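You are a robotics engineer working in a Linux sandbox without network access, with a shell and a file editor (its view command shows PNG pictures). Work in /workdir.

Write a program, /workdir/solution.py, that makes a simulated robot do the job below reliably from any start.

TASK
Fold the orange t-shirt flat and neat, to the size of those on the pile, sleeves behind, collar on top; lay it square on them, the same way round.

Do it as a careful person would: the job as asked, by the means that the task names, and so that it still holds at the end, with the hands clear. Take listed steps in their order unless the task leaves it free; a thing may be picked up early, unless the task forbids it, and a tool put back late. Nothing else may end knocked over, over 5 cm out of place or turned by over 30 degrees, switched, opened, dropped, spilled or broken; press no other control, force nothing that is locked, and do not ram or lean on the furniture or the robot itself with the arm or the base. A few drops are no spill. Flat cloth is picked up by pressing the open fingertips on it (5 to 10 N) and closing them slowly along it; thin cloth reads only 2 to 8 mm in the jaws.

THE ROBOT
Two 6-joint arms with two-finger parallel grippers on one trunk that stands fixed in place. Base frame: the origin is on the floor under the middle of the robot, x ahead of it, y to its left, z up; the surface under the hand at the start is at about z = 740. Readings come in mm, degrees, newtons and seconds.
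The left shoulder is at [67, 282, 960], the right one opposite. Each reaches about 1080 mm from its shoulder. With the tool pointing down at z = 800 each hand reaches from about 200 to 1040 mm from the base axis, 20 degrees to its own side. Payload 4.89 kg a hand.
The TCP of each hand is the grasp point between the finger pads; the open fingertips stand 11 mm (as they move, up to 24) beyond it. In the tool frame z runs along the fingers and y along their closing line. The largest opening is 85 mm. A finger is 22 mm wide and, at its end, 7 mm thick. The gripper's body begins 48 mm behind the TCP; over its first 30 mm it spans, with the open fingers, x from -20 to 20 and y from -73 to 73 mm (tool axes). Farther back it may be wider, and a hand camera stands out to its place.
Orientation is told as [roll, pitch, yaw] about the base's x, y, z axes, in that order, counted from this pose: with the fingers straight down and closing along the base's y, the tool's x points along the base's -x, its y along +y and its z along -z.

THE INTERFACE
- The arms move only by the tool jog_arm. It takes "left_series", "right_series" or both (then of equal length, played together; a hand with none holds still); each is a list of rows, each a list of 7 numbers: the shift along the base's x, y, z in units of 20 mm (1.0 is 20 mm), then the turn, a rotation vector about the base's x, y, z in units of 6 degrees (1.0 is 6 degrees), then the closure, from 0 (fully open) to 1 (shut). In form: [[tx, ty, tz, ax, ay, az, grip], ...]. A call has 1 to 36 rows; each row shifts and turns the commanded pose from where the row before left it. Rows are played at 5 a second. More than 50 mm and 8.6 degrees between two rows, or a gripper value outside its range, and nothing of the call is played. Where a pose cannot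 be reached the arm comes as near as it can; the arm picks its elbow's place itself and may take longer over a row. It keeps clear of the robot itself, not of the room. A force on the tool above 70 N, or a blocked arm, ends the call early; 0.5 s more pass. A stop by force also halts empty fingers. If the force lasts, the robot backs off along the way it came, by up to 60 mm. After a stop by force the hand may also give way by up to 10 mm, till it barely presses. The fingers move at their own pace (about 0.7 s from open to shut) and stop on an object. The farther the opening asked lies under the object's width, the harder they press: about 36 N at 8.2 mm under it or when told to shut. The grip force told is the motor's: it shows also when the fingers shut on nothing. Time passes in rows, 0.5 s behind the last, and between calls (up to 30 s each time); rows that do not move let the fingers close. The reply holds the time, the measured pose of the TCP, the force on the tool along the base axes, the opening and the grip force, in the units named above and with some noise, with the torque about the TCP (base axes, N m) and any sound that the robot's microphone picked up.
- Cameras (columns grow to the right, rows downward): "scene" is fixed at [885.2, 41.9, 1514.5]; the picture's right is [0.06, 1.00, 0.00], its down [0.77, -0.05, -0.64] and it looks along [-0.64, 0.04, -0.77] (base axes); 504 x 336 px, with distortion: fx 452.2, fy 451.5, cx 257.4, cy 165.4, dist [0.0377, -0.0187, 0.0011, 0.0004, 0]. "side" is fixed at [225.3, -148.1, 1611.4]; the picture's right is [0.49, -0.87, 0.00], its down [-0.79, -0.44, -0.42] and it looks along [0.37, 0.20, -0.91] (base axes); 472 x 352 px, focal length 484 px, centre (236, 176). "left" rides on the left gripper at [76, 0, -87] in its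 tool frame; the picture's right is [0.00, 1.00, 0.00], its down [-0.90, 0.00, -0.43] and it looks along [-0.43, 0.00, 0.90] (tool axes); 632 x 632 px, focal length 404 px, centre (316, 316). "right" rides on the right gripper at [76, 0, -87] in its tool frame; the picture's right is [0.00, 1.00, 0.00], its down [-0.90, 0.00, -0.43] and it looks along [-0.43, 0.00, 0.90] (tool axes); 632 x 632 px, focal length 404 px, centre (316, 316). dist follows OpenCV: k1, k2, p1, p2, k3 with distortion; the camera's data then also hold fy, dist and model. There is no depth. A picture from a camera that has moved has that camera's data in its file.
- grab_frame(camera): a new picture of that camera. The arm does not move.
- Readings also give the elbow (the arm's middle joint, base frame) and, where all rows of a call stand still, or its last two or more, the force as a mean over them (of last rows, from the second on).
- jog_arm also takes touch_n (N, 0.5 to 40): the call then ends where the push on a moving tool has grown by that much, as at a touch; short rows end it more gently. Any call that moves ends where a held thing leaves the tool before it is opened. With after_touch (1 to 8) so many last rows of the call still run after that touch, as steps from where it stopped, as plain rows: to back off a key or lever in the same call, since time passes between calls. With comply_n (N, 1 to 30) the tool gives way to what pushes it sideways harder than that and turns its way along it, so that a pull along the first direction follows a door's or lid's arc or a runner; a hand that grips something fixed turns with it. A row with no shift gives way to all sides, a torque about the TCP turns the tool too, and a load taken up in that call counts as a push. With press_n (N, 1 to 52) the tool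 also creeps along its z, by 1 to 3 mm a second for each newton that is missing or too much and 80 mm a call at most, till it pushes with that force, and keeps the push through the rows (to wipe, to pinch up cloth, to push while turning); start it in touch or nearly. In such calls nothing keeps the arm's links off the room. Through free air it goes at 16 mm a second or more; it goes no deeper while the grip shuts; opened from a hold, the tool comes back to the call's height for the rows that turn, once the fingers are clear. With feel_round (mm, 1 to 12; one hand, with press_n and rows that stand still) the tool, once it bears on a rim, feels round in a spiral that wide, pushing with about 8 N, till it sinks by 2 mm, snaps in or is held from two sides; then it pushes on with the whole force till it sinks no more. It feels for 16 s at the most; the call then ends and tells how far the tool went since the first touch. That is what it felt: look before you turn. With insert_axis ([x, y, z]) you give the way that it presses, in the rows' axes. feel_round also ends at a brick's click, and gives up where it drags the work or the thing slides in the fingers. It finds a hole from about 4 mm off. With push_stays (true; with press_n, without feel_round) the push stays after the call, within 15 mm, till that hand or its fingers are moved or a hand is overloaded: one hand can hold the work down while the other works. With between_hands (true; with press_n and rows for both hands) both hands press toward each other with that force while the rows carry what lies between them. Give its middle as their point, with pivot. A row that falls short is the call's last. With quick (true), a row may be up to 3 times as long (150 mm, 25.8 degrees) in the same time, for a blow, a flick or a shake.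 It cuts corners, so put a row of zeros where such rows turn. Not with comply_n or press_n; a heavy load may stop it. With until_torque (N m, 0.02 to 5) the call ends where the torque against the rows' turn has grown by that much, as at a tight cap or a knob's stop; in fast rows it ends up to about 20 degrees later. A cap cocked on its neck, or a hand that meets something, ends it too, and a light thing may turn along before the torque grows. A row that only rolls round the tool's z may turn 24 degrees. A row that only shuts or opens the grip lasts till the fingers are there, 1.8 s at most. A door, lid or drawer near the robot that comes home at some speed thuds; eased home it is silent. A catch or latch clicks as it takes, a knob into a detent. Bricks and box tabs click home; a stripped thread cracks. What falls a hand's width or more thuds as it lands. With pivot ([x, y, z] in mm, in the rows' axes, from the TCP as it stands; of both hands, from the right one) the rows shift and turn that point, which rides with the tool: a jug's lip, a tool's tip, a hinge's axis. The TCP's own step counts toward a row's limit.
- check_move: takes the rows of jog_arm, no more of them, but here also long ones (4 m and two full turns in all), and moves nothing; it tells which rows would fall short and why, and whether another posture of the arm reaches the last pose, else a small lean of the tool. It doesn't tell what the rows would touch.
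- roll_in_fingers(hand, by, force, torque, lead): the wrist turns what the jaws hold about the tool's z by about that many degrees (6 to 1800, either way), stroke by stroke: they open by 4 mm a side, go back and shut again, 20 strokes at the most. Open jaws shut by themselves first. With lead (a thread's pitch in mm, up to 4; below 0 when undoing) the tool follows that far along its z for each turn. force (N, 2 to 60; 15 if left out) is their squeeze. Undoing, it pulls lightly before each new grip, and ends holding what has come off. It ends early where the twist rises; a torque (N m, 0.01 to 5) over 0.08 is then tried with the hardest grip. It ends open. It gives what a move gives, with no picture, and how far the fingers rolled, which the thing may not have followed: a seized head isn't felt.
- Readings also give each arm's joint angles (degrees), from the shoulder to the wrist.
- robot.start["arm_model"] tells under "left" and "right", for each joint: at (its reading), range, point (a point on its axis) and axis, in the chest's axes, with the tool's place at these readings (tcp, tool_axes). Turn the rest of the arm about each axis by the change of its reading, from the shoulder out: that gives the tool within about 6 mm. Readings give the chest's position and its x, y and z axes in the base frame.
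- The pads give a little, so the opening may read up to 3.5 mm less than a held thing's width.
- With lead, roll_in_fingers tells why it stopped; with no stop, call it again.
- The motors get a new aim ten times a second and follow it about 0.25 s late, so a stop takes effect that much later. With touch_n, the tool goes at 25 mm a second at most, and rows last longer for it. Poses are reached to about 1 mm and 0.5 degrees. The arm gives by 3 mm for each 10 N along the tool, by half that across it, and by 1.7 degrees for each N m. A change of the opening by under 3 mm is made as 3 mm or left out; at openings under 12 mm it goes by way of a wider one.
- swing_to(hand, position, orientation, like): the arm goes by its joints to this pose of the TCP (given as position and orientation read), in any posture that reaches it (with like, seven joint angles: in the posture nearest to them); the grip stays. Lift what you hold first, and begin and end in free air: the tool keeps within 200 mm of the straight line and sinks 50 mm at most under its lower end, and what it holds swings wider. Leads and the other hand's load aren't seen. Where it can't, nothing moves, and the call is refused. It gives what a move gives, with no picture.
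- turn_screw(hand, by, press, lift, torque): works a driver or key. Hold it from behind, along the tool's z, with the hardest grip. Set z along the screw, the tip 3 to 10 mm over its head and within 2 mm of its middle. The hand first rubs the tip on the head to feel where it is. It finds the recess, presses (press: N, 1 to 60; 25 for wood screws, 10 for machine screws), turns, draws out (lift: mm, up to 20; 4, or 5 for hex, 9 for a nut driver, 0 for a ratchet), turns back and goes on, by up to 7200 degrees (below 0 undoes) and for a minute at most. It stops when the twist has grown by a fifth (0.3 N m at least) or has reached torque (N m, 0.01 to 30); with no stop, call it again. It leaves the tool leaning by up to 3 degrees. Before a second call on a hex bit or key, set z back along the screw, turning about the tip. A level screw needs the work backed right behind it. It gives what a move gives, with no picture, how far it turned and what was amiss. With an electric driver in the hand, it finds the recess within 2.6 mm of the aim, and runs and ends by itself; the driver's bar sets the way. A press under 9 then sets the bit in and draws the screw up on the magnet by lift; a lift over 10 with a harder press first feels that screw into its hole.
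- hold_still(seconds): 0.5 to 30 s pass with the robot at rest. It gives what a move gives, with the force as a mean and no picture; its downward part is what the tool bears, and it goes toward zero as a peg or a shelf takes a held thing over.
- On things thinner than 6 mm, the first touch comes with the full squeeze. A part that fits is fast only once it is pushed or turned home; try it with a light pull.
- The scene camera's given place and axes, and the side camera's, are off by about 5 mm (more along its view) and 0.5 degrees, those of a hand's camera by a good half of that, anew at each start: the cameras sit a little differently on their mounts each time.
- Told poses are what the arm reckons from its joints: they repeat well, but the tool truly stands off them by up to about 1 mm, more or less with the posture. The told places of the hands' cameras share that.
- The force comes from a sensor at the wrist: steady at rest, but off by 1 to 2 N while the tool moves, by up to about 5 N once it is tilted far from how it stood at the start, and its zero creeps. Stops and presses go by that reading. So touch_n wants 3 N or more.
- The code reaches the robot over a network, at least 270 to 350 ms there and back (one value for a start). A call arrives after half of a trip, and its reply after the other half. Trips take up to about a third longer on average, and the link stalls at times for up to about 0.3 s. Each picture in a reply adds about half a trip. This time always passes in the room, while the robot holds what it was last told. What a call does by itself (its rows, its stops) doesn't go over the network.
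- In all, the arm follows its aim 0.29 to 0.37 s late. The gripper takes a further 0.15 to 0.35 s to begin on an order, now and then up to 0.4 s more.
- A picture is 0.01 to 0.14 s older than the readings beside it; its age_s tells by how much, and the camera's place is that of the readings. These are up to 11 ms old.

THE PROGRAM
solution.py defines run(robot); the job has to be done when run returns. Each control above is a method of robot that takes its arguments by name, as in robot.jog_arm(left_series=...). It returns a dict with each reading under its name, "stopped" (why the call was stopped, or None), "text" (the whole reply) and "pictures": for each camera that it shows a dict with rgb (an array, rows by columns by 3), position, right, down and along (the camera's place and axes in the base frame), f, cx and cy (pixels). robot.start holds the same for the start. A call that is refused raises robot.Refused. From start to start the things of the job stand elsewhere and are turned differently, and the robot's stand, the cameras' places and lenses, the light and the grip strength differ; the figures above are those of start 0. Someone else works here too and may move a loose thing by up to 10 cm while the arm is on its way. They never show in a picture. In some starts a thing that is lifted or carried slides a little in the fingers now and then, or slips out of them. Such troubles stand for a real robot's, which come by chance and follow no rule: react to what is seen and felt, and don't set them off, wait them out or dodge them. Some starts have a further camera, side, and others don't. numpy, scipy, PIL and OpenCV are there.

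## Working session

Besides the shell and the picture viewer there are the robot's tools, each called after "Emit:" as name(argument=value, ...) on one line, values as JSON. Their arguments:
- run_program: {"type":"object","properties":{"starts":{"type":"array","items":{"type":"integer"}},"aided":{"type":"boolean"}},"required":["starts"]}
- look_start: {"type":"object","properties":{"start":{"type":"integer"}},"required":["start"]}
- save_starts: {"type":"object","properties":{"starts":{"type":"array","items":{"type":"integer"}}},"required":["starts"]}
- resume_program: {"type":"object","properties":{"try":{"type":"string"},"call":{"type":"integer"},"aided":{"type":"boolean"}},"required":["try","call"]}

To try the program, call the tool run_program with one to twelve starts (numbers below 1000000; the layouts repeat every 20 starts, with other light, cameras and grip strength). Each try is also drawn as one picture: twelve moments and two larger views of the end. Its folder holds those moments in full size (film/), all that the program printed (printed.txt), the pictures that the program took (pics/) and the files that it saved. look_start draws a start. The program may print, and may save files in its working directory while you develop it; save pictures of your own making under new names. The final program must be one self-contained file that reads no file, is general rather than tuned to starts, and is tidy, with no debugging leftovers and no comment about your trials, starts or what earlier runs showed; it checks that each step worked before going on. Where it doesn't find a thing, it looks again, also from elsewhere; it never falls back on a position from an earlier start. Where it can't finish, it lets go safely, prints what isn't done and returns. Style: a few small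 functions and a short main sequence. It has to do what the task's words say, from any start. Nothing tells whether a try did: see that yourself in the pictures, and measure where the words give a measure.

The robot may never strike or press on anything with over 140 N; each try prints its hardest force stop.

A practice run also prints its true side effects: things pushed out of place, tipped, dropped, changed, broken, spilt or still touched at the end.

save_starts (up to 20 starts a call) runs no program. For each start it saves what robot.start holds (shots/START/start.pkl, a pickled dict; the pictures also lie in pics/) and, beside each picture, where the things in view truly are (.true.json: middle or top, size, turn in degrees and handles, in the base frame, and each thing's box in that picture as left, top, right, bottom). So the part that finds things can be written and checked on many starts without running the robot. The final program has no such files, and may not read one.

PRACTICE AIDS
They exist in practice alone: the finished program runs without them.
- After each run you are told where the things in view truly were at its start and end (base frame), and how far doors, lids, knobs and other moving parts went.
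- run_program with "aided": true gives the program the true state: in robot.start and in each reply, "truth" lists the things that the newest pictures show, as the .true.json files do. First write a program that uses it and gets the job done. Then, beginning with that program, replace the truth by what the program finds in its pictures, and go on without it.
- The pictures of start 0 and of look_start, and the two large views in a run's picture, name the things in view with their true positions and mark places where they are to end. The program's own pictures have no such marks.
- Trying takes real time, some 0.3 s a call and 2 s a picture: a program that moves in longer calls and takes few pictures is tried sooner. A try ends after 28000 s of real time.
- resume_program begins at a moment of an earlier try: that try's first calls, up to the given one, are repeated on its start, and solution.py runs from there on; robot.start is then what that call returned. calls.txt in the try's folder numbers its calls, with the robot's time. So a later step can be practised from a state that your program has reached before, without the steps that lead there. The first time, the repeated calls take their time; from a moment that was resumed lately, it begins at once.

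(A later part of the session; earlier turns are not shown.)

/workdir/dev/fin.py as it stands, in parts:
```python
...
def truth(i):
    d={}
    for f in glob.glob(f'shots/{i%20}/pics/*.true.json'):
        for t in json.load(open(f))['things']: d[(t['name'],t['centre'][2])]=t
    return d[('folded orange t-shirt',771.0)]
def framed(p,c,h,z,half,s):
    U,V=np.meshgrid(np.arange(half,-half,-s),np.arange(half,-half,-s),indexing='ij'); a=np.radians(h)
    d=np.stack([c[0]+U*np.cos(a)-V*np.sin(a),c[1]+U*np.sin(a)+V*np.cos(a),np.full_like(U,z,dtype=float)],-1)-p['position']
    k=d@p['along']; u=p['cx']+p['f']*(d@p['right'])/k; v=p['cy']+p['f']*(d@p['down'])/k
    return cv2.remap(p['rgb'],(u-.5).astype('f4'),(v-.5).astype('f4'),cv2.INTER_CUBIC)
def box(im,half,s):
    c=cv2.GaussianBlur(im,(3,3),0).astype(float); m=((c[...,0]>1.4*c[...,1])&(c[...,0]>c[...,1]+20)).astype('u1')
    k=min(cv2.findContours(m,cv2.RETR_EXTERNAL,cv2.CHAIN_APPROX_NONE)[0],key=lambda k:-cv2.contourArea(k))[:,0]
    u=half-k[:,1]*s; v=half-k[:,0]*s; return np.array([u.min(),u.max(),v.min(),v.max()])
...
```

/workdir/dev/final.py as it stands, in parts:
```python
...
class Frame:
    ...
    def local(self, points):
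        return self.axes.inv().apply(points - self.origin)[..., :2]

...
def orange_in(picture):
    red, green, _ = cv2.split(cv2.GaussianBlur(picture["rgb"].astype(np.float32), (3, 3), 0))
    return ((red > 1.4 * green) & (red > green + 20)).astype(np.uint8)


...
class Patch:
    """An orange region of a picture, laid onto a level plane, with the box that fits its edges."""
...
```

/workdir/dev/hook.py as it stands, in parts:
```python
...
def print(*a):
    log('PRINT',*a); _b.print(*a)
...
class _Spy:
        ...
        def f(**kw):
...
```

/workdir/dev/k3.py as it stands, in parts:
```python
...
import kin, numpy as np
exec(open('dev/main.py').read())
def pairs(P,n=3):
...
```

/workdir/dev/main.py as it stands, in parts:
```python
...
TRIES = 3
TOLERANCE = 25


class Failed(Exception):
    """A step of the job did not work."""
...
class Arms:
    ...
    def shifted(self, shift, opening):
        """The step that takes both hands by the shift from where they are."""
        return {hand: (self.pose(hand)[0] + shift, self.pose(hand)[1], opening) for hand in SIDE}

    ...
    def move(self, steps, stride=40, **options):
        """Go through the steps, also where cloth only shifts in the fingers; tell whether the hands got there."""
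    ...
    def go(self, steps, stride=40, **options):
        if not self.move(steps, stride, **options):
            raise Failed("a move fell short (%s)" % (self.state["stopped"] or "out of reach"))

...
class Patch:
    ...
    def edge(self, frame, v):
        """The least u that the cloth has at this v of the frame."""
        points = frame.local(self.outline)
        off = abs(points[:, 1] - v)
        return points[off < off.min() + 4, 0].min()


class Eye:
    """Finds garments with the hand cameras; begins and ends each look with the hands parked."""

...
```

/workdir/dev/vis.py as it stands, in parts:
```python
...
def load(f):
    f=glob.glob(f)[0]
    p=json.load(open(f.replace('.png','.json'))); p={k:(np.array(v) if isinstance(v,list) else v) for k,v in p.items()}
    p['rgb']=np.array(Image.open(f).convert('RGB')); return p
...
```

```bash
cd /workdir; cat dev/part2.py; cat dev/fin.py
```

```text
# ---------------------------------------------------------- handling cloth

def sides_of(frame):
    """The side of the frame that each hand works on."""
    return {hand: side if abs(wrap(frame.heading)) <= 90 else -side for hand, side in SIDE.items()}


def abreast(frame, u=0, lean=0):
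    """Each hand's (u, v, yaw, lean) side by side on a folded shirt, the wrists a little apart."""
    return {hand: (u, 78 * side, -90 * side, lean - 4 * side) for hand, side in sides_of(frame).items()}


def pinch(arms, frame, grips, opening, thickness, force):
    """Pick up the cloth's -u edge; tell whether all hands hold it.

    One fingertip presses on the cloth at the hand's (u, v, yaw, lean); the other closes on it along the table.
    """
    def closing(gap, z=1):
        tilt = min(np.arcsin(thickness / (gap + 7)), np.radians(PINCH_TILT))
        return {hand: frame.tips(u - gap / 2 * np.cos(tilt), v, z + thickness - gap / 2 * np.sin(tilt),
                                 gap if gap > 12 else 0, yaw, lean, -np.degrees(tilt))
                for hand, (u, v, yaw, lean) in grips.items()}

    arms.approach(closing(opening, z=5))
    gaps = np.r_[[opening] * 3, np.arange(opening, 13, -4).repeat(2), [8] * 3]
    arms.go([closing(gap) for gap in gaps], press_n=force)
    arms.go([arms.shifted(0, 0)] * 2)
    return arms.holding()


def carry(arms, path, all_lifted=lambda: True):
    """Take the cloth along the path; if some of it stays behind or a hand loses it, lay it back."""
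    def taken(part):
        return arms.move(part) and arms.holding()

    if taken(path[:3]) and all_lifted() and taken(path[3:]):
        return True
    arms.move(path[np.argmin([arms.distance_to(step) for step in path[1:]])::-1])
    return False


def let_go(arms, frame, stroke, climb=0):
    """Open a little and stroke the pinched edge out flat, along the frame's u."""
    shifts = [(0, 0, max(climb, 0))] * 2 + [(stroke, 0, climb), (1.15 * stroke, 0, 50)]
    arms.go([arms.shifted(frame.axes.apply(shift), 26) for shift in shifts], stride=20)
    arms.park()


def fold_over(arms, frame, grips, bite, thickness, rise, landing):
    """Fold the cloth's -u edge over in an arc; grips gives each hand's (edge's u, crease's u, v, yaw)."""
    def arc(part):
        step = {}
        for hand, (edge, crease, v, yaw) in grips.items():
            radius = crease - edge - bite
            u = crease - (radius - 8 * part) * np.cos(np.pi * part)
            step[hand] = frame.tips(u, v, 4 + rise * radius * np.sin(np.pi * part) + (landing - 4) * part, 0, yaw)
        return step

    if any(edge + bite > crease for edge, crease, _, _ in grips.values()):
        raise Failed("the shirt lies folded in the wrong place")
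    bites = {hand: (edge + bite, v, yaw, 0) for hand, (edge, _, v, yaw) in grips.items()}
    if pinch(arms, frame, bites, bite + 6, thickness, 6) and carry(arms, [arc(k / 15) for k in range(16)]):
        let_go(arms, frame, 50, climb=-3)
    else:
        let_go(arms, frame, -50, climb=3)


def slide(arms, frame, spots, way):
    """Press on the garment at each hand's (u, v, yaw, lean) and take it, as it lies, by way of each (u, v, turn)."""
    def pressing(now):
        return {hand: now.tips(u, v, 10, 40, yaw, lean) for hand, (u, v, yaw, lean) in spots.items()}

    arms.approach(pressing(frame))
    arms.go([arms.shifted(0, 40)] * 8, press_n=5)
    path = [pressing(frame.moved(*point)) for start, end in zip([(0, 0, 0)] + way, np.array(way))
            for point in np.linspace(start, end, 2 + int(max(abs(end - start) / [12, 12, 6])))[1:]]
    arms.go([{hand: (np.r_[place[:2], arms.pose(hand)[0][2]], *rest) for hand, (place, *rest) in step.items()}
             for step in path], press_n=5)
    arms.park()


def lifting_path(frame, grips, hang):
    """Peel the gripped cloth, of this length along u, off the table until it hangs free."""
    points = [(hang * (1 - cos), 7 + (hang + 15) * sin, PINCH_TILT * (sin - 1)) for cos, sin in QUARTER_ARC[:-2]]
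    return [{hand: frame.tips(grip + u, v, z, 0, yaw, lean, tilt) for hand, (grip, v, yaw, lean) in grips.items()}
            for u, z, tilt in points + [(0.74 * hang, hang + 85, 0)]]


def laying_path(frame, hang):
    """Stand the lower end of the hanging cloth on the frame's origin and lay the rest down along u.

    The wrists lean inwards, which keeps the outer arm over the table but makes the cloth hang askew,
    and tilt ahead at first, which keeps the inner hand off that arm's shoulder.
    """
    outer = sides_of(frame)[Eye.hand_for(frame)]
    points = [((hang - 7) * sin, 29 + (hang - 34) * cos, 30 * cos) for cos, sin in QUARTER_ARC[1:]]
    return [{hand: frame.tips(u, v - 0.04 * z * outer, z, 0, yaw, lean, tilt)
             for hand, (_, v, yaw, lean) in abreast(frame, lean=20 * outer).items()}
            for u, z, tilt in [(0, hang + 52, 30), (0, hang + 17, 30)] + points]


# ------------------------------------------------------------------- steps

def fold_side(arms, eye, shirt, hand, width):
    """Fold the side that lies by this hand, with its sleeve, onto the back, leaving this width."""
    side = sides_of(shirt.frame)[hand]
    for attempt in range(TRIES):
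        frame = shirt.frame.moved(turn=-90 * side)
        yaw = wrap(shirt.frame.heading, 180) - frame.heading
        crease = shirt.width / 2 - width
        hem_v = side * (22 - shirt.length / 2)
        cuff_u, cuff_v = min(frame.local(shirt.outline).tolist())
        near, far = sorted([(shirt.edge(frame, hem_v), crease, hem_v, yaw),
                            (cuff_u, crease - 11, cuff_v - 10 * side, yaw)],
                           key=lambda grip: frame.at(grip[0], grip[2])[0])
        fold_over(arms, frame, {hand: near, OTHER[hand]: far}, 33 + 4 * attempt, thickness=0, rise=0.85, landing=14)
        shirt = eye.find(shirt.frame)
        if abs(shirt.width - width) < TOLERANCE:
            return shirt
    raise Failed("the %s side is not folded in" % hand)


def draw_closer(arms, eye, shirt, hand):
    """Draw the half-folded shirt to this hand's side, by its fold, until the hand reaches the other sleeve."""
    side = sides_of(shirt.frame)[hand]
    for _ in range(TRIES):
        cuff = shirt.outline[(side * shirt.frame.local(shirt.outline)[:, 1]).argmin()]
        ahead, across = abs(cuff[:2] - SHOULDER * [1, SIDE[hand]])
        excess = across - np.sqrt(max(REACH ** 2 - ahead ** 2, 0))
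        if excess < 10:
            return shirt
        yaw = wrap(shirt.frame.heading, 180) - shirt.frame.heading
        u, v = side * SIDE[hand] * (shirt.length / 2 - 80), side * (shirt.width / 2 - 40)
        spots = {hand: (-u, v, yaw, 0), OTHER[hand]: (u, v, yaw, 0)}
        slide(arms, shirt.frame.moved(-12), spots, [(0, side * min(excess + 10, 170), 0)])
        shirt = eye.find(shirt.frame.moved(v=side * excess))
    raise Failed("the second sleeve stays out of reach")


def fold_across(arms, eye, strip, length):
    """Fold the hem up onto the shoulders, leaving this length."""
    for attempt in range(TRIES):
        frame = strip.frame
        crease = strip.length / 2 - length - 13
        grips = {hand: (strip.edge(frame, v), crease, v, yaw) for hand, (_, v, yaw, _) in abreast(frame).items()}
        fold_over(arms, frame, grips, 41 + 4 * attempt, thickness=4, rise=0.55, landing=24)
        strip = eye.find(frame)
        if abs(strip.length - length) < TOLERANCE:
            return strip
    raise Failed("the hem is not folded up")


def turn_round(arms, eye, pack, pile, clear):
    """Turn the pack on the table, nearer to a clear place, until the hands can do the rest while they carry it."""
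    frame = pack.frame
    goal = 180 * round(pile.frame.heading / 180 + 1)
    bias = 90 * np.sign(pile.centre[1] - pack.centre[1])
    for _ in range(TRIES):
        pack = eye.find(frame, PACK_LEVEL, close=True)
        missing = wrap(goal - pack.frame.heading - bias) + bias
        if abs(missing) < 62:
            return pack
        turn = np.sign(missing) * min(abs(missing) - 48, 127)
        halfway = pack.frame.moved(turn=turn / 2)
        u, v = max([(u, v) for u in (-78, 78) for v in (-68, 68)], key=lambda corner: halfway.at(*corner)[1])
        corners = {hand: (u * side, v * side, -halfway.heading, 0) for hand, side in SIDE.items()}
        aside = 0.3 * pack.frame.local(clear)[1]
        slide(arms, pack.frame.moved(-10), corners, [(0, aside, 0), (0, aside, turn)])
        frame = pack.frame.moved(0, aside, turn)
    raise Failed("the folded shirt does not turn on the table")


def lay_on_pile(arms, eye, pack, pile, top):
    """Lift the pack by its open end and lay it face up on the pile; return the pile as last seen."""
    for _ in range(TRIES):
        pile = eye.find(pile.frame, top - 10, close=True)
        source = pack.frame.moved(turn=180)
        target = Frame(pile.frame.at(-pile.length / 2 - 12, 0), pile.frame.heading, top)
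        grip, hang = PACK_BITE - pack.length / 2, pack.length - PACK_BITE
        grips = abreast(source, grip)
        path = lifting_path(source, grips, hang) + laying_path(target, hang)
        shoulders = [source.at(grip - 12, v) for v in range(-100, 101, 10)]
        if pinch(arms, source, grips, 60, 8, 9) and carry(arms, path, lambda: not eye.sees_cloth(shoulders)):
            let_go(arms, target, 70)
            return pile
        let_go(arms, source, -70, climb=10)
        pack = eye.find(pack.frame, PACK_LEVEL, close=True)
        if pack.size_gap(pile) > 2 * TOLERANCE:
            raise Failed("the shirt came unfolded on its way to the pile")
    raise Failed("the folded shirt cannot be lifted")


def check_result(eye, pile, top):
    laid = eye.find(pile.frame, top + 20, close=True)
    if laid.motif is None or laid.frame.local(laid.motif)[0] > 0:
        raise Failed("the shirt does not lie face up and the same way round as the pile")
    overhang = (abs(pile.frame.local(laid.outline)) - [pile.length / 2, pile.width / 2]).max()
    if max(overhang, laid.size_gap(pile)) > TOLERANCE:
        raise Failed("the shirt does not match the pile's size and edges")


def run(robot):
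    arms = Arms(robot)
    eye = Eye(arms)
    try:
        arms.park()
        shirt = find_shirt(eye)
        pile, top = find_pile(eye)
        shirt = eye.find(shirt.frame)
        first = "right" if shirt.centre[1] > 0 else "left"
        half = fold_side(arms, eye, shirt, first, (shirt.width + pile.width) / 2)
        half = draw_closer(arms, eye, half, first)
        strip = fold_side(arms, eye, half, OTHER[first], pile.width)
        pack = fold_across(arms, eye, strip, max(pile.length, strip.length / 2))
        pack = turn_round(arms, eye, pack, pile, clear=shirt.centre)
        pile = lay_on_pile(arms, eye, pack, pile, top)
        check_result(eye, pile, top)
    except (Failed, robot.Refused) as failure:
        print("Not done:", failure)
        with suppress(Failed, robot.Refused):
            let_go(arms, Frame((0, 0)), stroke=0)
"""final views: rectified last close picture with the true pile outline, and the side view"""
import sys; sys.path.insert(0,'dev')
from vis import *
def truth(i):
    d={}
    for f in glob.glob(f'shots/{i%20}/pics/*.true.json'):
        for t in json.load(open(f))['things']: d[(t['name'],t['centre'][2])]=t
    return d[('folded orange t-shirt',771.0)]
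def framed(p,c,h,z,half,s):
    U,V=np.meshgrid(np.arange(half,-half,-s),np.arange(half,-half,-s),indexing='ij'); a=np.radians(h)
    d=np.stack([c[0]+U*np.cos(a)-V*np.sin(a),c[1]+U*np.sin(a)+V*np.cos(a),np.full_like(U,z,dtype=float)],-1)-p['position']
    k=d@p['along']; u=p['cx']+p['f']*(d@p['right'])/k; v=p['cy']+p['f']*(d@p['down'])/k
    return cv2.remap(p['rgb'],(u-.5).astype('f4'),(v-.5).astype('f4'),cv2.INTER_CUBIC)
def box(im,half,s):
    c=cv2.GaussianBlur(im,(3,3),0).astype(float); m=((c[...,0]>1.4*c[...,1])&(c[...,0]>c[...,1]+20)).astype('u1')
    k=min(cv2.findContours(m,cv2.RETR_EXTERNAL,cv2.CHAIN_APPROX_NONE)[0],key=lambda k:-cv2.contourArea(k))[:,0]
    u=half-k[:,1]*s; v=half-k[:,0]*s; return np.array([u.min(),u.max(),v.min(),v.max()])
if __name__=='__main__':
  ims=[]; half=165; s=float(sys.argv[3]) if len(sys.argv)>3 else .8; cols=int(sys.argv[2]); sides=[]
  for d in sorted(glob.glob(f'runs/{sys.argv[1]}*')):
    T=truth(int(d.split('start')[1])); c=np.array(T['centre'][:2]); h=T['yaw']+90
    fs=[f for f in sorted(glob.glob(f'{d}/pics/*_left.png')) if '/000_' not in f and np.linalg.norm(np.array(json.load(open(f[:-3]+'json'))['position'][:2])-c)<40]
    # the empty pile, seen by the same camera, fixes the camera's own error
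    b0=box(framed(load(fs[0]),c,h,763,half,s),half,s); a=np.radians(h); du,dv=(b0[0]+b0[1])/2,(b0[2]+b0[3])/2
    c=c+[du*np.cos(a)-dv*np.sin(a),du*np.sin(a)+dv*np.cos(a)]; dz=437*((b0[1]-b0[0]+b0[3]-b0[2])/(240+216)-1)
    im=framed(load(fs[-1]),c,h,793+dz,half,s); b=box(im,half,s); im=cv2.convertScaleAbs(im,alpha=190/np.percentile(im[...,0],80))
    print(d[5:],'size %.0f x %.0f'%(b[1]-b[0],b[3]-b[2]),'edges beyond pile: fold %.0f collar %.0f right %.0f left %.0f'%(-122-b[0],b[1]-122,-107.5-b[2],b[3]-107.5))
    cv2.rectangle(im,(int((half-107.5)/s),int((half-122)/s)),(int((half+107.5)/s),int((half+122)/s)),(0,255,255),1)
    cv2.putText(im,d[5:],(4,14),0,.5,(255,255,0)); ims.append(im)
    r=sorted(glob.glob(f'{d}/pics/*_right.png'))[-1]
    if r>fs[-1]: x=np.array(Image.open(r).convert('RGB'))[250:430,130:510][::-1,::-1]; sides.append(cv2.convertScaleAbs(cv2.resize(x,(im.shape[1],im.shape[1]*180//380),interpolation=cv2.INTER_CUBIC),alpha=1.3))
    else: sides.append(np.zeros((im.shape[1]*180//380,im.shape[1],3),'u1'))
  if any(x.any() for x in sides): ims=[np.vstack(x) for x in zip(ims,sides)]
  while len(ims)%cols: ims.append(ims[0]*0)
  Image.fromarray(np.vstack([np.hstack(ims[i:i+cols]) for i in range(0,len(ims),cols)])).save('pics/m.png')
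```

```bash
cd /workdir; python3 - <<'E'
s=open('dev/main.py').read()
s=s.replace('''        return points[off < off.min() + 4, 0].min()
''','''        return points[off < off.min() + 4, 0].min()

    def size_gap(self, other):
        return max(abs(self.length - other.length), abs(self.width - other.width))
''')
open('dev/main.py','w').write(s)
E
cat dev/main.py dev/part2.py > dev/final.py; cp dev/final.py solution.py; python3 -m pyflakes solution.py; python3 -c "import ast;ast.parse(open('solution.py').read())"; wc -l solution.py
```

```text
535 solution.py
python3.13: No module named pyflakes
```

Emit:
run_program(starts=[42,44,45,54,55,56])

```text
start 42: the program ran to its end; ended at 298 s after 95 calls; force stops 0; side effects: none; picture: runs/023_start42/film.png
truly, at the start (base frame, mm): orange t-shirt middle [514.0, 40.0, 742.0], its own corners (two of the hem, then the upper outer ends) [[264.0, -155.0, 742.0], [245.0, 209.0, 743.0], [626.0, 321.0, 743.0], [655.0, -227.0, 743.0]], the middle of its top edge [738.0, 52.0, 742.0], 100% lying open; player knob middle [590.0, -305.0, 748.0], turned -90.0 degrees; player knob middle [660.0, -300.0, 748.0], turned -90.0 degrees; motor pulley middle [570.0, -365.0, 748.0], turned -90.0 degrees; idler wheel middle [565.0, -427.0, 746.0], turned -90.0 degrees; folded orange t-shirt middle [428.0, 422.0, 771.0], turned -87.0 degrees; small platter middle [705.0, -435.0, 746.0], turned -80.0 degrees; folded orange t-shirt middle [438.0, 428.0, 750.0], turned -90.0 degrees; single adapter middle [560.0, -500.0, 746.0], turned -90.0 degrees
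truly, at the end (base frame, mm): orange t-shirt middle [417.0, 431.0, 793.0], its own corners (two of the hem, then the upper outer ends) [[536.0, 467.0, 792.0], [541.0, 381.0, 792.0], [439.0, 468.0, 788.0], [408.0, 394.0, 805.0]], the middle of its top edge [527.0, 434.0, 787.0], 28% lying open; folded orange t-shirt middle [428.0, 422.0, 771.0], turned -87.0 degrees; player knob middle [590.0, -305.0, 748.0], turned -90.0 degrees; motor pulley middle [570.0, -365.0, 748.0], turned -90.0 degrees; folded orange t-shirt middle [438.0, 428.0, 750.0], turned -90.0 degrees; idler wheel middle [565.0, -427.0, 746.0], turned -90.0 degrees; player knob middle [660.0, -300.0, 748.0], turned -90.0 degrees; single adapter middle [560.0, -500.0, 746.0], turned -90.0 degrees; small platter middle [705.0, -435.0, 746.0], turned -80.0 degrees

start 44: the program ran to its end; ended at 292 s after 92 calls; force stops 0; side effects: none; picture: runs/023_start44/film.png
truly, at the start (base frame, mm): orange t-shirt middle [514.0, 40.0, 742.0], its own corners (two of the hem, then the upper outer ends) [[264.0, -155.0, 742.0], [245.0, 209.0, 743.0], [626.0, 321.0, 743.0], [655.0, -227.0, 743.0]], the middle of its top edge [738.0, 52.0, 742.0], 100% lying open; player knob middle [590.0, -305.0, 748.0], turned -90.0 degrees; player knob middle [660.0, -300.0, 748.0], turned -90.0 degrees; motor pulley middle [570.0, -365.0, 748.0], turned -90.0 degrees; idler wheel middle [565.0, -427.0, 746.0], turned -90.0 degrees; small platter middle [705.0, -435.0, 746.0], turned -80.0 degrees; folded orange t-shirt middle [390.0, 402.0, 771.0], turned -78.0 degrees; folded orange t-shirt middle [401.0, 414.0, 750.0], turned -81.0 degrees
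truly, at the end (base frame, mm): orange t-shirt middle [394.0, 403.0, 792.0], its own corners (two of the hem, then the upper outer ends) [[498.0, 455.0, 794.0], [521.0, 382.0, 792.0], [410.0, 453.0, 789.0], [402.0, 358.0, 800.0]], the middle of its top edge [508.0, 419.0, 791.0], 28% lying open; folded orange t-shirt middle [390.0, 402.0, 771.0], turned -78.0 degrees; player knob middle [590.0, -305.0, 748.0], turned -90.0 degrees; folded orange t-shirt middle [401.0, 414.0, 750.0], turned -81.0 degrees; motor pulley middle [570.0, -365.0, 748.0], turned -90.0 degrees; idler wheel middle [565.0, -427.0, 746.0], turned -90.0 degrees; player knob middle [660.0, -300.0, 748.0], turned -90.0 degrees; single adapter middle [560.0, -500.0, 746.0], turned -90.0 degrees; small platter middle [705.0, -435.0, 746.0], turned -80.0 degrees

start 45: the program ran to its end; ended at 313 s after 99 calls; force stops 0; side effects: none; picture: runs/023_start45/film.png
truly, at the start (base frame, mm): orange t-shirt middle [564.0, 40.0, 742.0], its own corners (two of the hem, then the upper outer ends) [[314.0, -155.0, 742.0], [295.0, 209.0, 743.0], [676.0, 321.0, 743.0], [705.0, -227.0, 743.0]], the middle of its top edge [788.0, 52.0, 742.0], 100% lying open; player knob middle [640.0, -305.0, 748.0], turned -90.0 degrees; player knob middle [710.0, -300.0, 748.0], turned -90.0 degrees; motor pulley middle [620.0, -365.0, 748.0], turned -90.0 degrees; folded orange t-shirt middle [408.0, 360.0, 771.0], turned -92.0 degrees; folded orange t-shirt middle [417.0, 362.0, 750.0], turned -94.0 degrees; idler wheel middle [615.0, -427.0, 746.0], turned -90.0 degrees; small platter middle [755.0, -435.0, 746.0], turned -80.0 degrees; single adapter middle [610.0, -500.0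, 746.0], turned -90.0 degrees
truly, at the end (base frame, mm): orange t-shirt middle [400.0, 363.0, 793.0], its own corners (two of the hem, then the upper outer ends) [[523.0, 397.0, 792.0], [519.0, 318.0, 794.0], [423.0, 408.0, 791.0], [389.0, 325.0, 801.0]], the middle of its top edge [513.0, 355.0, 787.0], 28% lying open; folded orange t-shirt middle [408.0, 360.0, 771.0], turned -92.0 degrees; player knob middle [640.0, -305.0, 748.0], turned -90.0 degrees; motor pulley middle [620.0, -365.0, 748.0], turned -90.0 degrees; idler wheel middle [615.0, -427.0, 746.0], turned -90.0 degrees; player knob middle [710.0, -300.0, 748.0], turned -90.0 degrees; single adapter middle [610.0, -500.0, 746.0], turned -90.0 degrees; small platter middle [755.0, -435.0, 746.0], turned -80.0 degrees

start 54: the program ran to its end; ended at 295 s after 92 calls; force stops 0; side effects: none; picture: runs/023_start54/film.png
truly, at the start (base frame, mm): orange t-shirt middle [514.0, 40.0, 742.0], its own corners (two of the hem, then the upper outer ends) [[264.0, -155.0, 742.0], [245.0, 209.0, 743.0], [626.0, 321.0, 743.0], [655.0, -227.0, 743.0]], the middle of its top edge [738.0, 52.0, 742.0], 100% lying open; folded orange t-shirt middle [368.0, 379.0, 771.0], turned -82.0 degrees; folded orange t-shirt middle [379.0, 389.0, 750.0], turned -85.0 degrees; player knob middle [590.0, -305.0, 748.0], turned -90.0 degrees; player knob middle [660.0, -300.0, 748.0], turned -90.0 degrees; motor pulley middle [570.0, -365.0, 748.0], turned -90.0 degrees; idler wheel middle [565.0, -427.0, 746.0], turned -90.0 degrees
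truly, at the end (base frame, mm): orange t-shirt middle [357.0, 381.0, 793.0], its own corners (two of the hem, then the upper outer ends) [[468.0, 433.0, 793.0], [482.0, 339.0, 808.0], [370.0, 421.0, 788.0], [343.0, 342.0, 793.0]], the middle of its top edge [463.0, 395.0, 787.0], 29% lying open; folded orange t-shirt middle [368.0, 379.0, 771.0], turned -82.0 degrees; folded orange t-shirt middle [379.0, 389.0, 750.0], turned -85.0 degrees; player knob middle [590.0, -305.0, 748.0], turned -90.0 degrees; motor pulley middle [570.0, -365.0, 748.0], turned -90.0 degrees; idler wheel middle [565.0, -427.0, 746.0], turned -90.0 degrees; player knob middle [660.0, -300.0, 748.0], turned -90.0 degrees; single adapter middle [560.0, -500.0, 746.0], turned -90.0 degrees; small platter middle [705.0, -435.0, 746.0], turned -80.0 degrees

start 55: the program ran to its end; ended at 315 s after 101 calls; force stops 0; side effects: none; picture: runs/023_start55/film.png
truly, at the start (base frame, mm): orange t-shirt middle [514.0, 40.0, 742.0], its own corners (two of the hem, then the upper outer ends) [[264.0, -155.0, 742.0], [245.0, 209.0, 743.0], [626.0, 321.0, 743.0], [655.0, -227.0, 743.0]], the middle of its top edge [738.0, 52.0, 742.0], 100% lying open; player knob middle [660.0, -300.0, 748.0], turned -90.0 degrees; player knob middle [590.0, -305.0, 748.0], turned -90.0 degrees; motor pulley middle [570.0, -365.0, 748.0], turned -90.0 degrees; small platter middle [705.0, -435.0, 746.0], turned -80.0 degrees; idler wheel middle [565.0, -427.0, 746.0], turned -90.0 degrees; folded orange t-shirt middle [399.0, 402.0, 771.0], turned -87.0 degrees; folded orange t-shirt middle [409.0, 408.0, 750.0], turned -90.0 degrees; single adapter middle [560.0, -500.0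, 746.0], turned -90.0 degrees
truly, at the end (base frame, mm): orange t-shirt middle [399.0, 404.0, 793.0], its own corners (two of the hem, then the upper outer ends) [[513.0, 446.0, 790.0], [520.0, 364.0, 796.0], [424.0, 446.0, 788.0], [384.0, 369.0, 795.0]], the middle of its top edge [510.0, 407.0, 788.0], 27% lying open; folded orange t-shirt middle [399.0, 402.0, 771.0], turned -87.0 degrees; player knob middle [590.0, -305.0, 748.0], turned -90.0 degrees; folded orange t-shirt middle [409.0, 408.0, 750.0], turned -90.0 degrees; motor pulley middle [570.0, -365.0, 748.0], turned -90.0 degrees; idler wheel middle [565.0, -427.0, 746.0], turned -90.0 degrees; player knob middle [660.0, -300.0, 748.0], turned -90.0 degrees; single adapter middle [560.0, -500.0, 746.0], turned -90.0 degrees; small platter middle [705.0, -435.0, 746.0], turned -80.0 degrees

start 56: the program ran to its end; ended at 316 s after 99 calls; force stops 0; side effects: none; picture: runs/023_start56/film.png
truly, at the start (base frame, mm): orange t-shirt middle [514.0, 40.0, 742.0], its own corners (two of the hem, then the upper outer ends) [[264.0, -155.0, 742.0], [245.0, 209.0, 743.0], [626.0, 321.0, 743.0], [655.0, -227.0, 743.0]], the middle of its top edge [738.0, 52.0, 742.0], 100% lying open; player knob middle [590.0, -305.0, 748.0], turned -90.0 degrees; player knob middle [660.0, -300.0, 748.0], turned -90.0 degrees; folded orange t-shirt middle [389.0, 411.0, 771.0], turned -94.0 degrees; motor pulley middle [570.0, -365.0, 748.0], turned -90.0 degrees; folded orange t-shirt middle [399.0, 410.0, 750.0], turned -97.0 degrees; idler wheel middle [565.0, -427.0, 746.0], turned -90.0 degrees; small platter middle [705.0, -435.0, 746.0], turned -80.0 degrees; single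 adapter middle [560.0, -500.0, 746.0], turned -90.0 degrees
truly, at the end (base frame, mm): orange t-shirt middle [380.0, 415.0, 792.0], its own corners (two of the hem, then the upper outer ends) [[507.0, 456.0, 792.0], [498.0, 360.0, 798.0], [414.0, 452.0, 787.0], [355.0, 380.0, 803.0]], the middle of its top edge [494.0, 406.0, 788.0], 28% lying open; folded orange t-shirt middle [389.0, 411.0, 771.0], turned -94.0 degrees; player knob middle [590.0, -305.0, 748.0], turned -90.0 degrees; motor pulley middle [570.0, -365.0, 748.0], turned -90.0 degrees; folded orange t-shirt middle [399.0, 410.0, 750.0], turned -97.0 degrees; idler wheel middle [565.0, -427.0, 746.0], turned -90.0 degrees; player knob middle [660.0, -300.0, 748.0], turned -90.0 degrees; single adapter middle [560.0, -500.0, 746.0], turned -90.0 degrees; small platter middle [705.0, -435.0, 746.0], turned -80.0 degrees
```

```bash
cd /workdir; for d in runs/023*; do echo $d; cat $d/printed.txt; done; python3 dev/fin.py 023 3 0.7
```

```text
runs/023_start42
runs/023_start44
runs/023_start45
runs/023_start54
runs/023_start55
runs/023_start56
023_start42 size 248 x 228 edges beyond pile: fold 4 collar -0 right -3 left 16
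023_start44 size 248 x 223 edges beyond pile: fold -9 collar 14 right -0 left 8
023_start45 size 241 x 219 edges beyond pile: fold -2 collar -1 right -2 left 6
023_start54 size 243 x 220 edges beyond pile: fold -1 collar -0 right -4 left 8
023_start55 size 244 x 219 edges beyond pile: fold -10 collar 9 right -0 left 4
023_start56 size 244 x 224 edges beyond pile: fold -1 collar 1 right -1 left 10
```

View /workdir/pics/m.png

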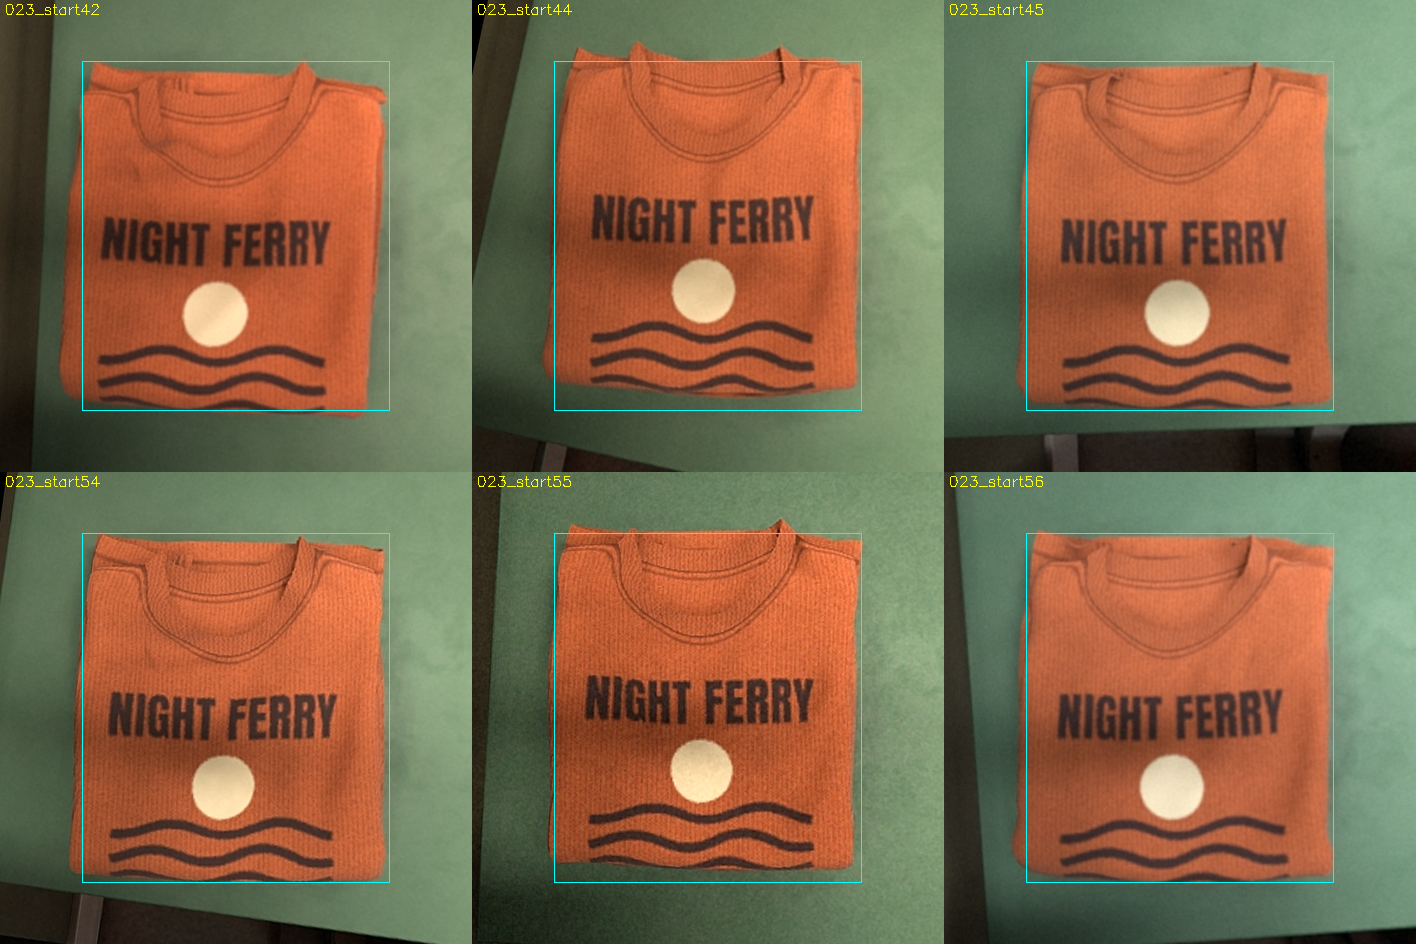

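```bash
cd /workdir; cat > dev/skew.py <<'E'
import sys; sys.path.insert(0,'dev')
from fin import *
half=165; s=.8
for run in sys.argv[1:]:
  for d in sorted(glob.glob(f'runs/{run}*')):
    try:
      T=truth(int(d.split('start')[1])); c=np.array(T['centre'][:2]); h=T['yaw']+90
      fs=[f for f in sorted(glob.glob(f'{d}/pics/*_left.png')) if '/000_' not in f and np.linalg.norm(np.array(json.load(open(f[:-3]+'json'))['position'][:2])-c)<40]
      b0=box(framed(load(fs[0]),c,h,763,half,s),half,s); a=np.radians(h); du,dv=(b0[0]+b0[1])/2,(b0[2]+b0[3])/2
      c=c+[du*np.cos(a)-dv*np.sin(a),du*np.sin(a)+dv*np.cos(a)]; dz=437*((b0[1]-b0[0]+b0[3]-b0[2])/(240+216)-1)
      im=framed(load(fs[-1]),c,h,793+dz,half,s)
      g=cv2.GaussianBlur(im,(3,3),0).astype(float); m=((g[...,0]>1.4*g[...,1])&(g[...,0]>g[...,1]+20))
      out=[]
      for u in (-90,0,80):
        r=int((half-u)/s); x=np.where(m[r])[0]; l,rr=half-x.min()*s,half-x.max()*s
        out.append('u%d mid %5.1f w %3.0f'%(u,(l+rr)/2,l-rr))
      print(d[5:],'pile',T['centre'][:2],'h',h,' | '.join(out))
    except Exception as e: print(d,e)
E
python3 dev/skew.py 020 021 023
```

```text
020_start22 pile [428.0, 422.0] h 3.0 u-90 mid  -3.8 w 224 | u0 mid  -2.2 w 222 | u80 mid  -4.2 w 212
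020_start23 pile [395.0, 400.0] h 2.0 u-90 mid   1.8 w 214 | u0 mid   1.0 w 214 | u80 mid  -2.2 w 211
020_start25 pile [408.0, 360.0] h -2.0 u-90 mid  15.0 w 222 | u0 mid  10.2 w 226 | u80 mid   7.8 w 215
020_start27 pile [400.0, 406.0] h 5.0 u-90 mid  -0.6 w 214 | u0 mid   2.6 w 216 | u80 mid   0.2 w 213
020_start28 pile [373.0, 404.0] h 3.0 u-90 mid  -1.4 w 214 | u0 mid   1.0 w 213 | u80 mid  -2.2 w 210
020_start29 pile [364.0, 390.0] h 0.0 u-90 mid   5.0 w 218 | u0 mid   3.0 w 217 | u80 mid   0.2 w 208
021_start27 pile [400.0, 406.0] h 5.0 u-90 mid   0.6 w 194 | u0 mid   3.4 w 194 | u80 mid   0.6 w 191
023_start42 pile [428.0, 422.0] h 3.0 u-90 mid  15.4 w 216 | u0 mid   9.4 w 218 | u80 mid   3.0 w 212
023_start44 pile [390.0, 402.0] h 12.0 u-90 mid   5.4 w 218 | u0 mid   2.2 w 214 | u80 mid  -1.8 w 210
023_start45 pile [408.0, 360.0] h -2.0 u-90 mid   4.2 w 218 | u0 mid   4.6 w 212 | u80 mid   2.2 w 207
023_start54 pile [368.0, 379.0] h 8.0 u-90 mid   6.2 w 218 | u0 mid   4.2 w 216 | u80 mid   1.0 w 206
023_start55 pile [399.0, 402.0] h 3.0 u-90 mid   5.0 w 213 | u0 mid   4.2 w 214 | u80 mid   0.6 w 209
023_start56 pile [389.0, 411.0] h -4.0 u-90 mid   7.0 w 218 | u0 mid   4.2 w 214 | u80 mid   0.6 w 209
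```

View /workdir/runs/023_start42/film.png

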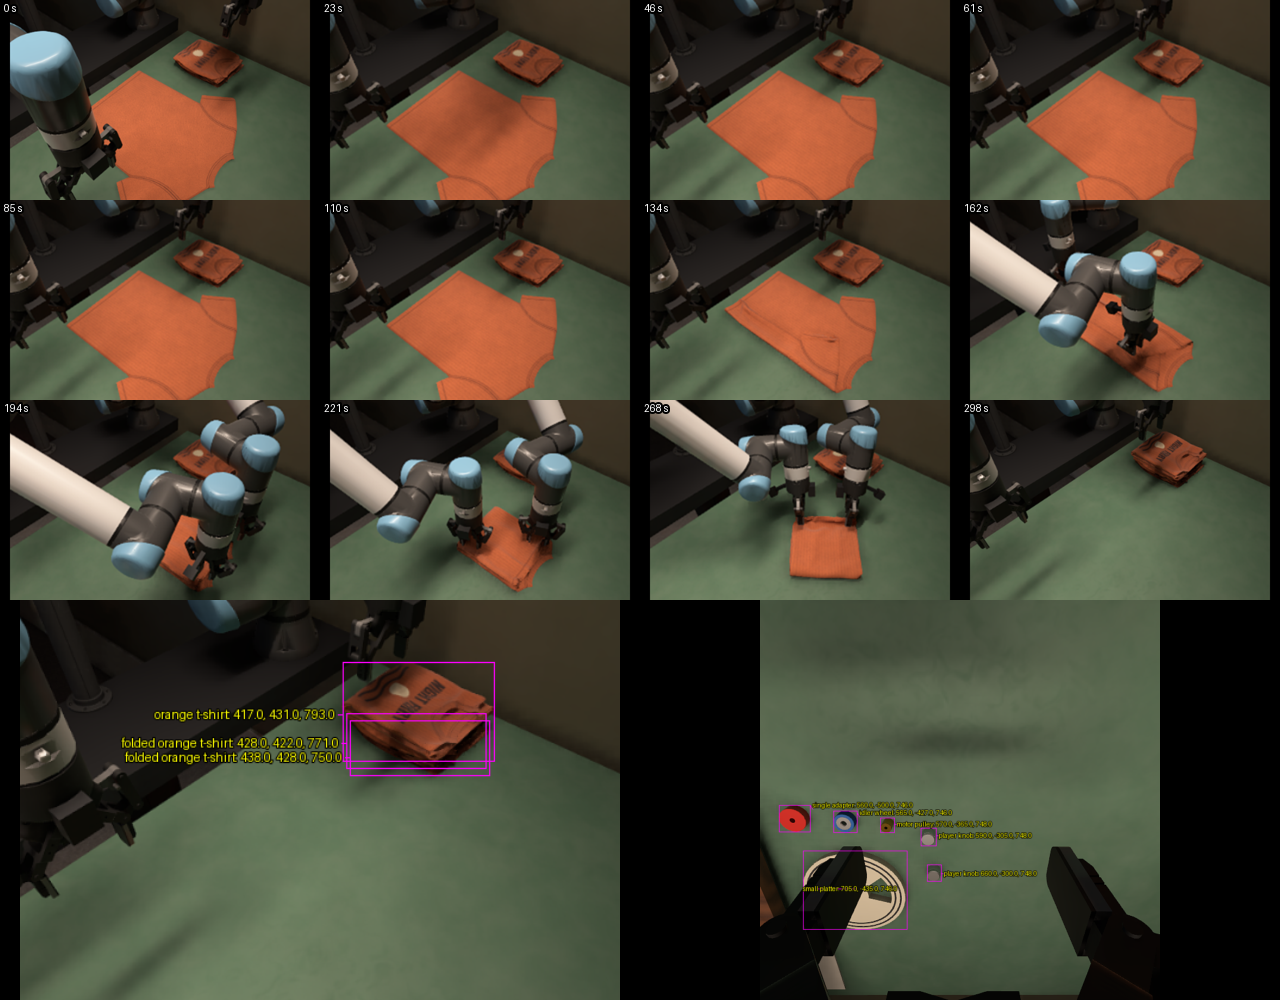

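```bash
cd /workdir; cat > dev/prot.py <<'E'
import sys; sys.path.insert(0,'dev')
from fin import *
import final as F
ims=[]
for run in sys.argv[1:]:
  for d in sorted(glob.glob(f'runs/{run}*')):
      T=truth(int(d.split('start')[1])); c=np.array(T['centre'][:2]); h=T['yaw']+90
      fs=[f for f in sorted(glob.glob(f'{d}/pics/*_left.png')) if '/000_' not in f and np.linalg.norm(np.array(json.load(open(f[:-3]+'json'))['position'][:2])-c)<40]
      out=[]
      for f,z in ((fs[0],763),(fs[-1],793)):
        p=load(f); p['free']=np.ones((632,632),bool); o=F.orange_in(p)
        ks=[k for k in cv2.findContours(o,cv2.RETR_EXTERNAL,cv2.CHAIN_APPROX_NONE)[0] if cv2.contourArea(k)>1500]
        P=min([F.Patch(p,o,k[:,0],z,h) for k in ks],key=lambda P:np.linalg.norm(P.centre[:2]-c))
        q=P.frame.local(P.outline); q=np.c_[q,-q]
        out.append(np.round(q.max(0)-np.percentile(q,87.5,axis=0)))
      print(d[5:],*out,'turn %.1f'%(P.frame.heading-h))
      if run=='023': ims.append(framed(load(fs[0]),c,h,763,165,.7))
Image.fromarray(np.hstack(ims[:2])).save('pics/m.png')
E
python3 dev/prot.py 019 020 021 022 023
```

```text
019_start20 [5. 4. 4. 3.] [4. 1. 2. 4.] turn -3.5
019_start21 [5. 3. 4. 3.] [2. 3. 2. 4.] turn -3.5
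019_start26 [6. 4. 4. 3.] [5. 2. 3. 5.] turn -2.8
019_start32 [5. 4. 4. 3.] [2. 3. 3. 4.] turn -1.8
019_start33 [5. 4. 4. 3.] [2. 2. 1. 5.] turn -3.8
019_start37 [5. 4. 4. 3.] [3. 2. 2. 6.] turn -1.0
020_start22 [4. 4. 4. 3.] [10.  2.  6.  4.] turn -0.8
020_start23 [6. 4. 4. 2.] [3. 1. 4. 4.] turn -1.0
020_start25 [5. 4. 4. 3.] [8. 2. 2. 4.] turn -2.8
020_start27 [5. 4. 4. 3.] [6. 3. 3. 5.] turn 0.5
020_start28 [5. 4. 4. 3.] [4. 3. 3. 3.] turn -0.2
020_start29 [5. 4. 4. 3.] [5. 1. 4. 4.] turn -2.0
021_start27 [7. 3. 3. 5.] [7. 3. 3. 4.] turn 0.2
022_start22 [5. 4. 4. 3.] [5. 4. 4. 3.] turn -1.0
022_start24 [5. 4. 4. 3.] [19.  6.  5. 19.] turn -1.5
022_start30 [5. 4. 4. 3.] [12.  2.  3.  4.] turn -1.8
022_start31 [5. 4. 4. 3.] [4. 2. 2. 3.] turn -4.0
022_start32 [5. 4. 4. 3.] [5. 4. 4. 3.] turn -1.2
022_start34 [5. 4. 5. 3.] [5. 3. 4. 3.] turn -0.8
023_start42 [5. 4. 4. 3.] [12.  2.  3.  2.] turn -4.0
023_start44 [5. 4. 4. 3.] [9. 3. 4. 4.] turn -2.5
023_start45 [5. 4. 4. 3.] [4. 2. 3. 5.] turn -0.8
023_start54 [4. 4. 4. 3.] [5. 2. 3. 4.] turn -1.5
023_start55 [5. 4. 4. 3.] [9. 3. 3. 2.] turn -1.5
023_start56 [5. 4. 4. 3.] [3. 3. 4. 5.] turn -1.2
```

View /workdir/pics/m.png

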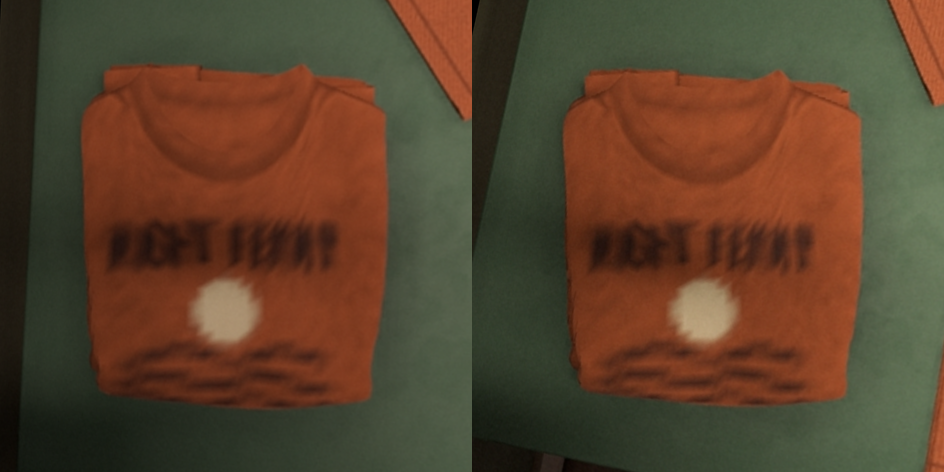

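```bash
cd /workdir; python3 - <<'E'
s=open('dev/main.py').read()
s=s.replace('''TOLERANCE = 25
''','''TOLERANCE = 25
MAX_STICKING_OUT = 15
''')
s=s.replace('''        return max(abs(self.length - other.length), abs(self.width - other.width))
''','''        return max(abs(self.length - other.length), abs(self.width - other.width))

    def sticking_out(self):
        """How far anything stands out from its side; each side is a quarter of the outline."""
        points = self.frame.local(self.outline)
        sides = np.sort(np.c_[points, -points], axis=0)[-len(points) // 4:]
        return (sides[-1] - np.median(sides, axis=0)).max()
''')
open('dev/main.py','w').write(s)
s=open('dev/part2.py').read()
s=s.replace('0.04 * z * outer','0.065 * z * outer')
s=s.replace('''    arms.go([arms.shifted(frame.axes.apply(shift), 26)''','''    arms.move([arms.shifted(frame.axes.apply(shift), 26)''')
s=s.replace('''        raise Failed("the shirt does not match the pile's size and edges")
''','''        raise Failed("the shirt does not match the pile's size and edges")
    if laid.sticking_out() > MAX_STICKING_OUT:
        raise Failed("a part of the shirt sticks out")
''')
open('dev/part2.py','w').write(s)
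E
cat dev/main.py dev/part2.py > dev/final.py; cp dev/final.py solution.py; python3 dev/mock.py dev/final.py 2>&1 | tail -30
sed -i 's/out.append(np.round(q.max(0)-np.percentile(q,87.5,axis=0)))/out.append(round(P.sticking_out()))/' dev/prot.py; python3 dev/prot.py 022 023
```

```text
park                                       gap [406 406 350 406 406 403 396] ymax [537 568 504 529 493 521 535] short [0 0 0 0 0 0 0]
approach/pinch/fold_over                   gap [72 72 72 72 72 72 72] ymax [541 541 541 541 516 414 490] short [0 0 0 0 0 0 0]
slide/turn_round                           gap [42 42 42 42 35 39 43] ymax [482 482 482 482 482 382 432] short [0 0 0 0 0 0 0]
park/slide/turn_round                      gap [42 42 42 42 35 39 43] ymax [482 482 482 482 482 382 432] short [0 0 0 0 0 0 0]
approach/pinch/lay_on_pile                 gap [55 55 55 55 60 54 53] ymax [482 482 482 482 482 382 432] short [0 0 0 0 0 0 0]
pinch/lay_on_pile                          gap [53 53 53 53 59 53 51] ymax [482 482 482 482 482 382 432] short [0 0 0 0 0 0 0]
taken/carry/lay_on_pile                    gap [54 54 54 54 60 54 52] ymax [577 557 569 536 564 523 559] short [0 0 0 0 0 0 0]
let_go/lay_on_pile                         gap [83 82 83 83 80 71 74] ymax [585 564 581 543 566 525 563] short [0 0 0 0 0 0 0]
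park/let_go/lay_on_pile                    gap [83 83 83 83 83 78 81] ymax [585 564 581 543 566 525 563] short [0 0 0 0 0 0 0]
022_start22 5 5 turn -1.0
022_start24 5 19 turn -1.5
022_start30 5 12 turn -1.8
022_start31 5 4 turn -4.0
022_start32 5 5 turn -1.2
022_start34 5 5 turn -0.8
023_start42 5 12 turn -4.0
023_start44 5 9 turn -2.5
023_start45 5 5 turn -0.8
023_start54 4 5 turn -1.5
023_start55 5 9 turn -1.5
023_start56 5 5 turn -1.2
```

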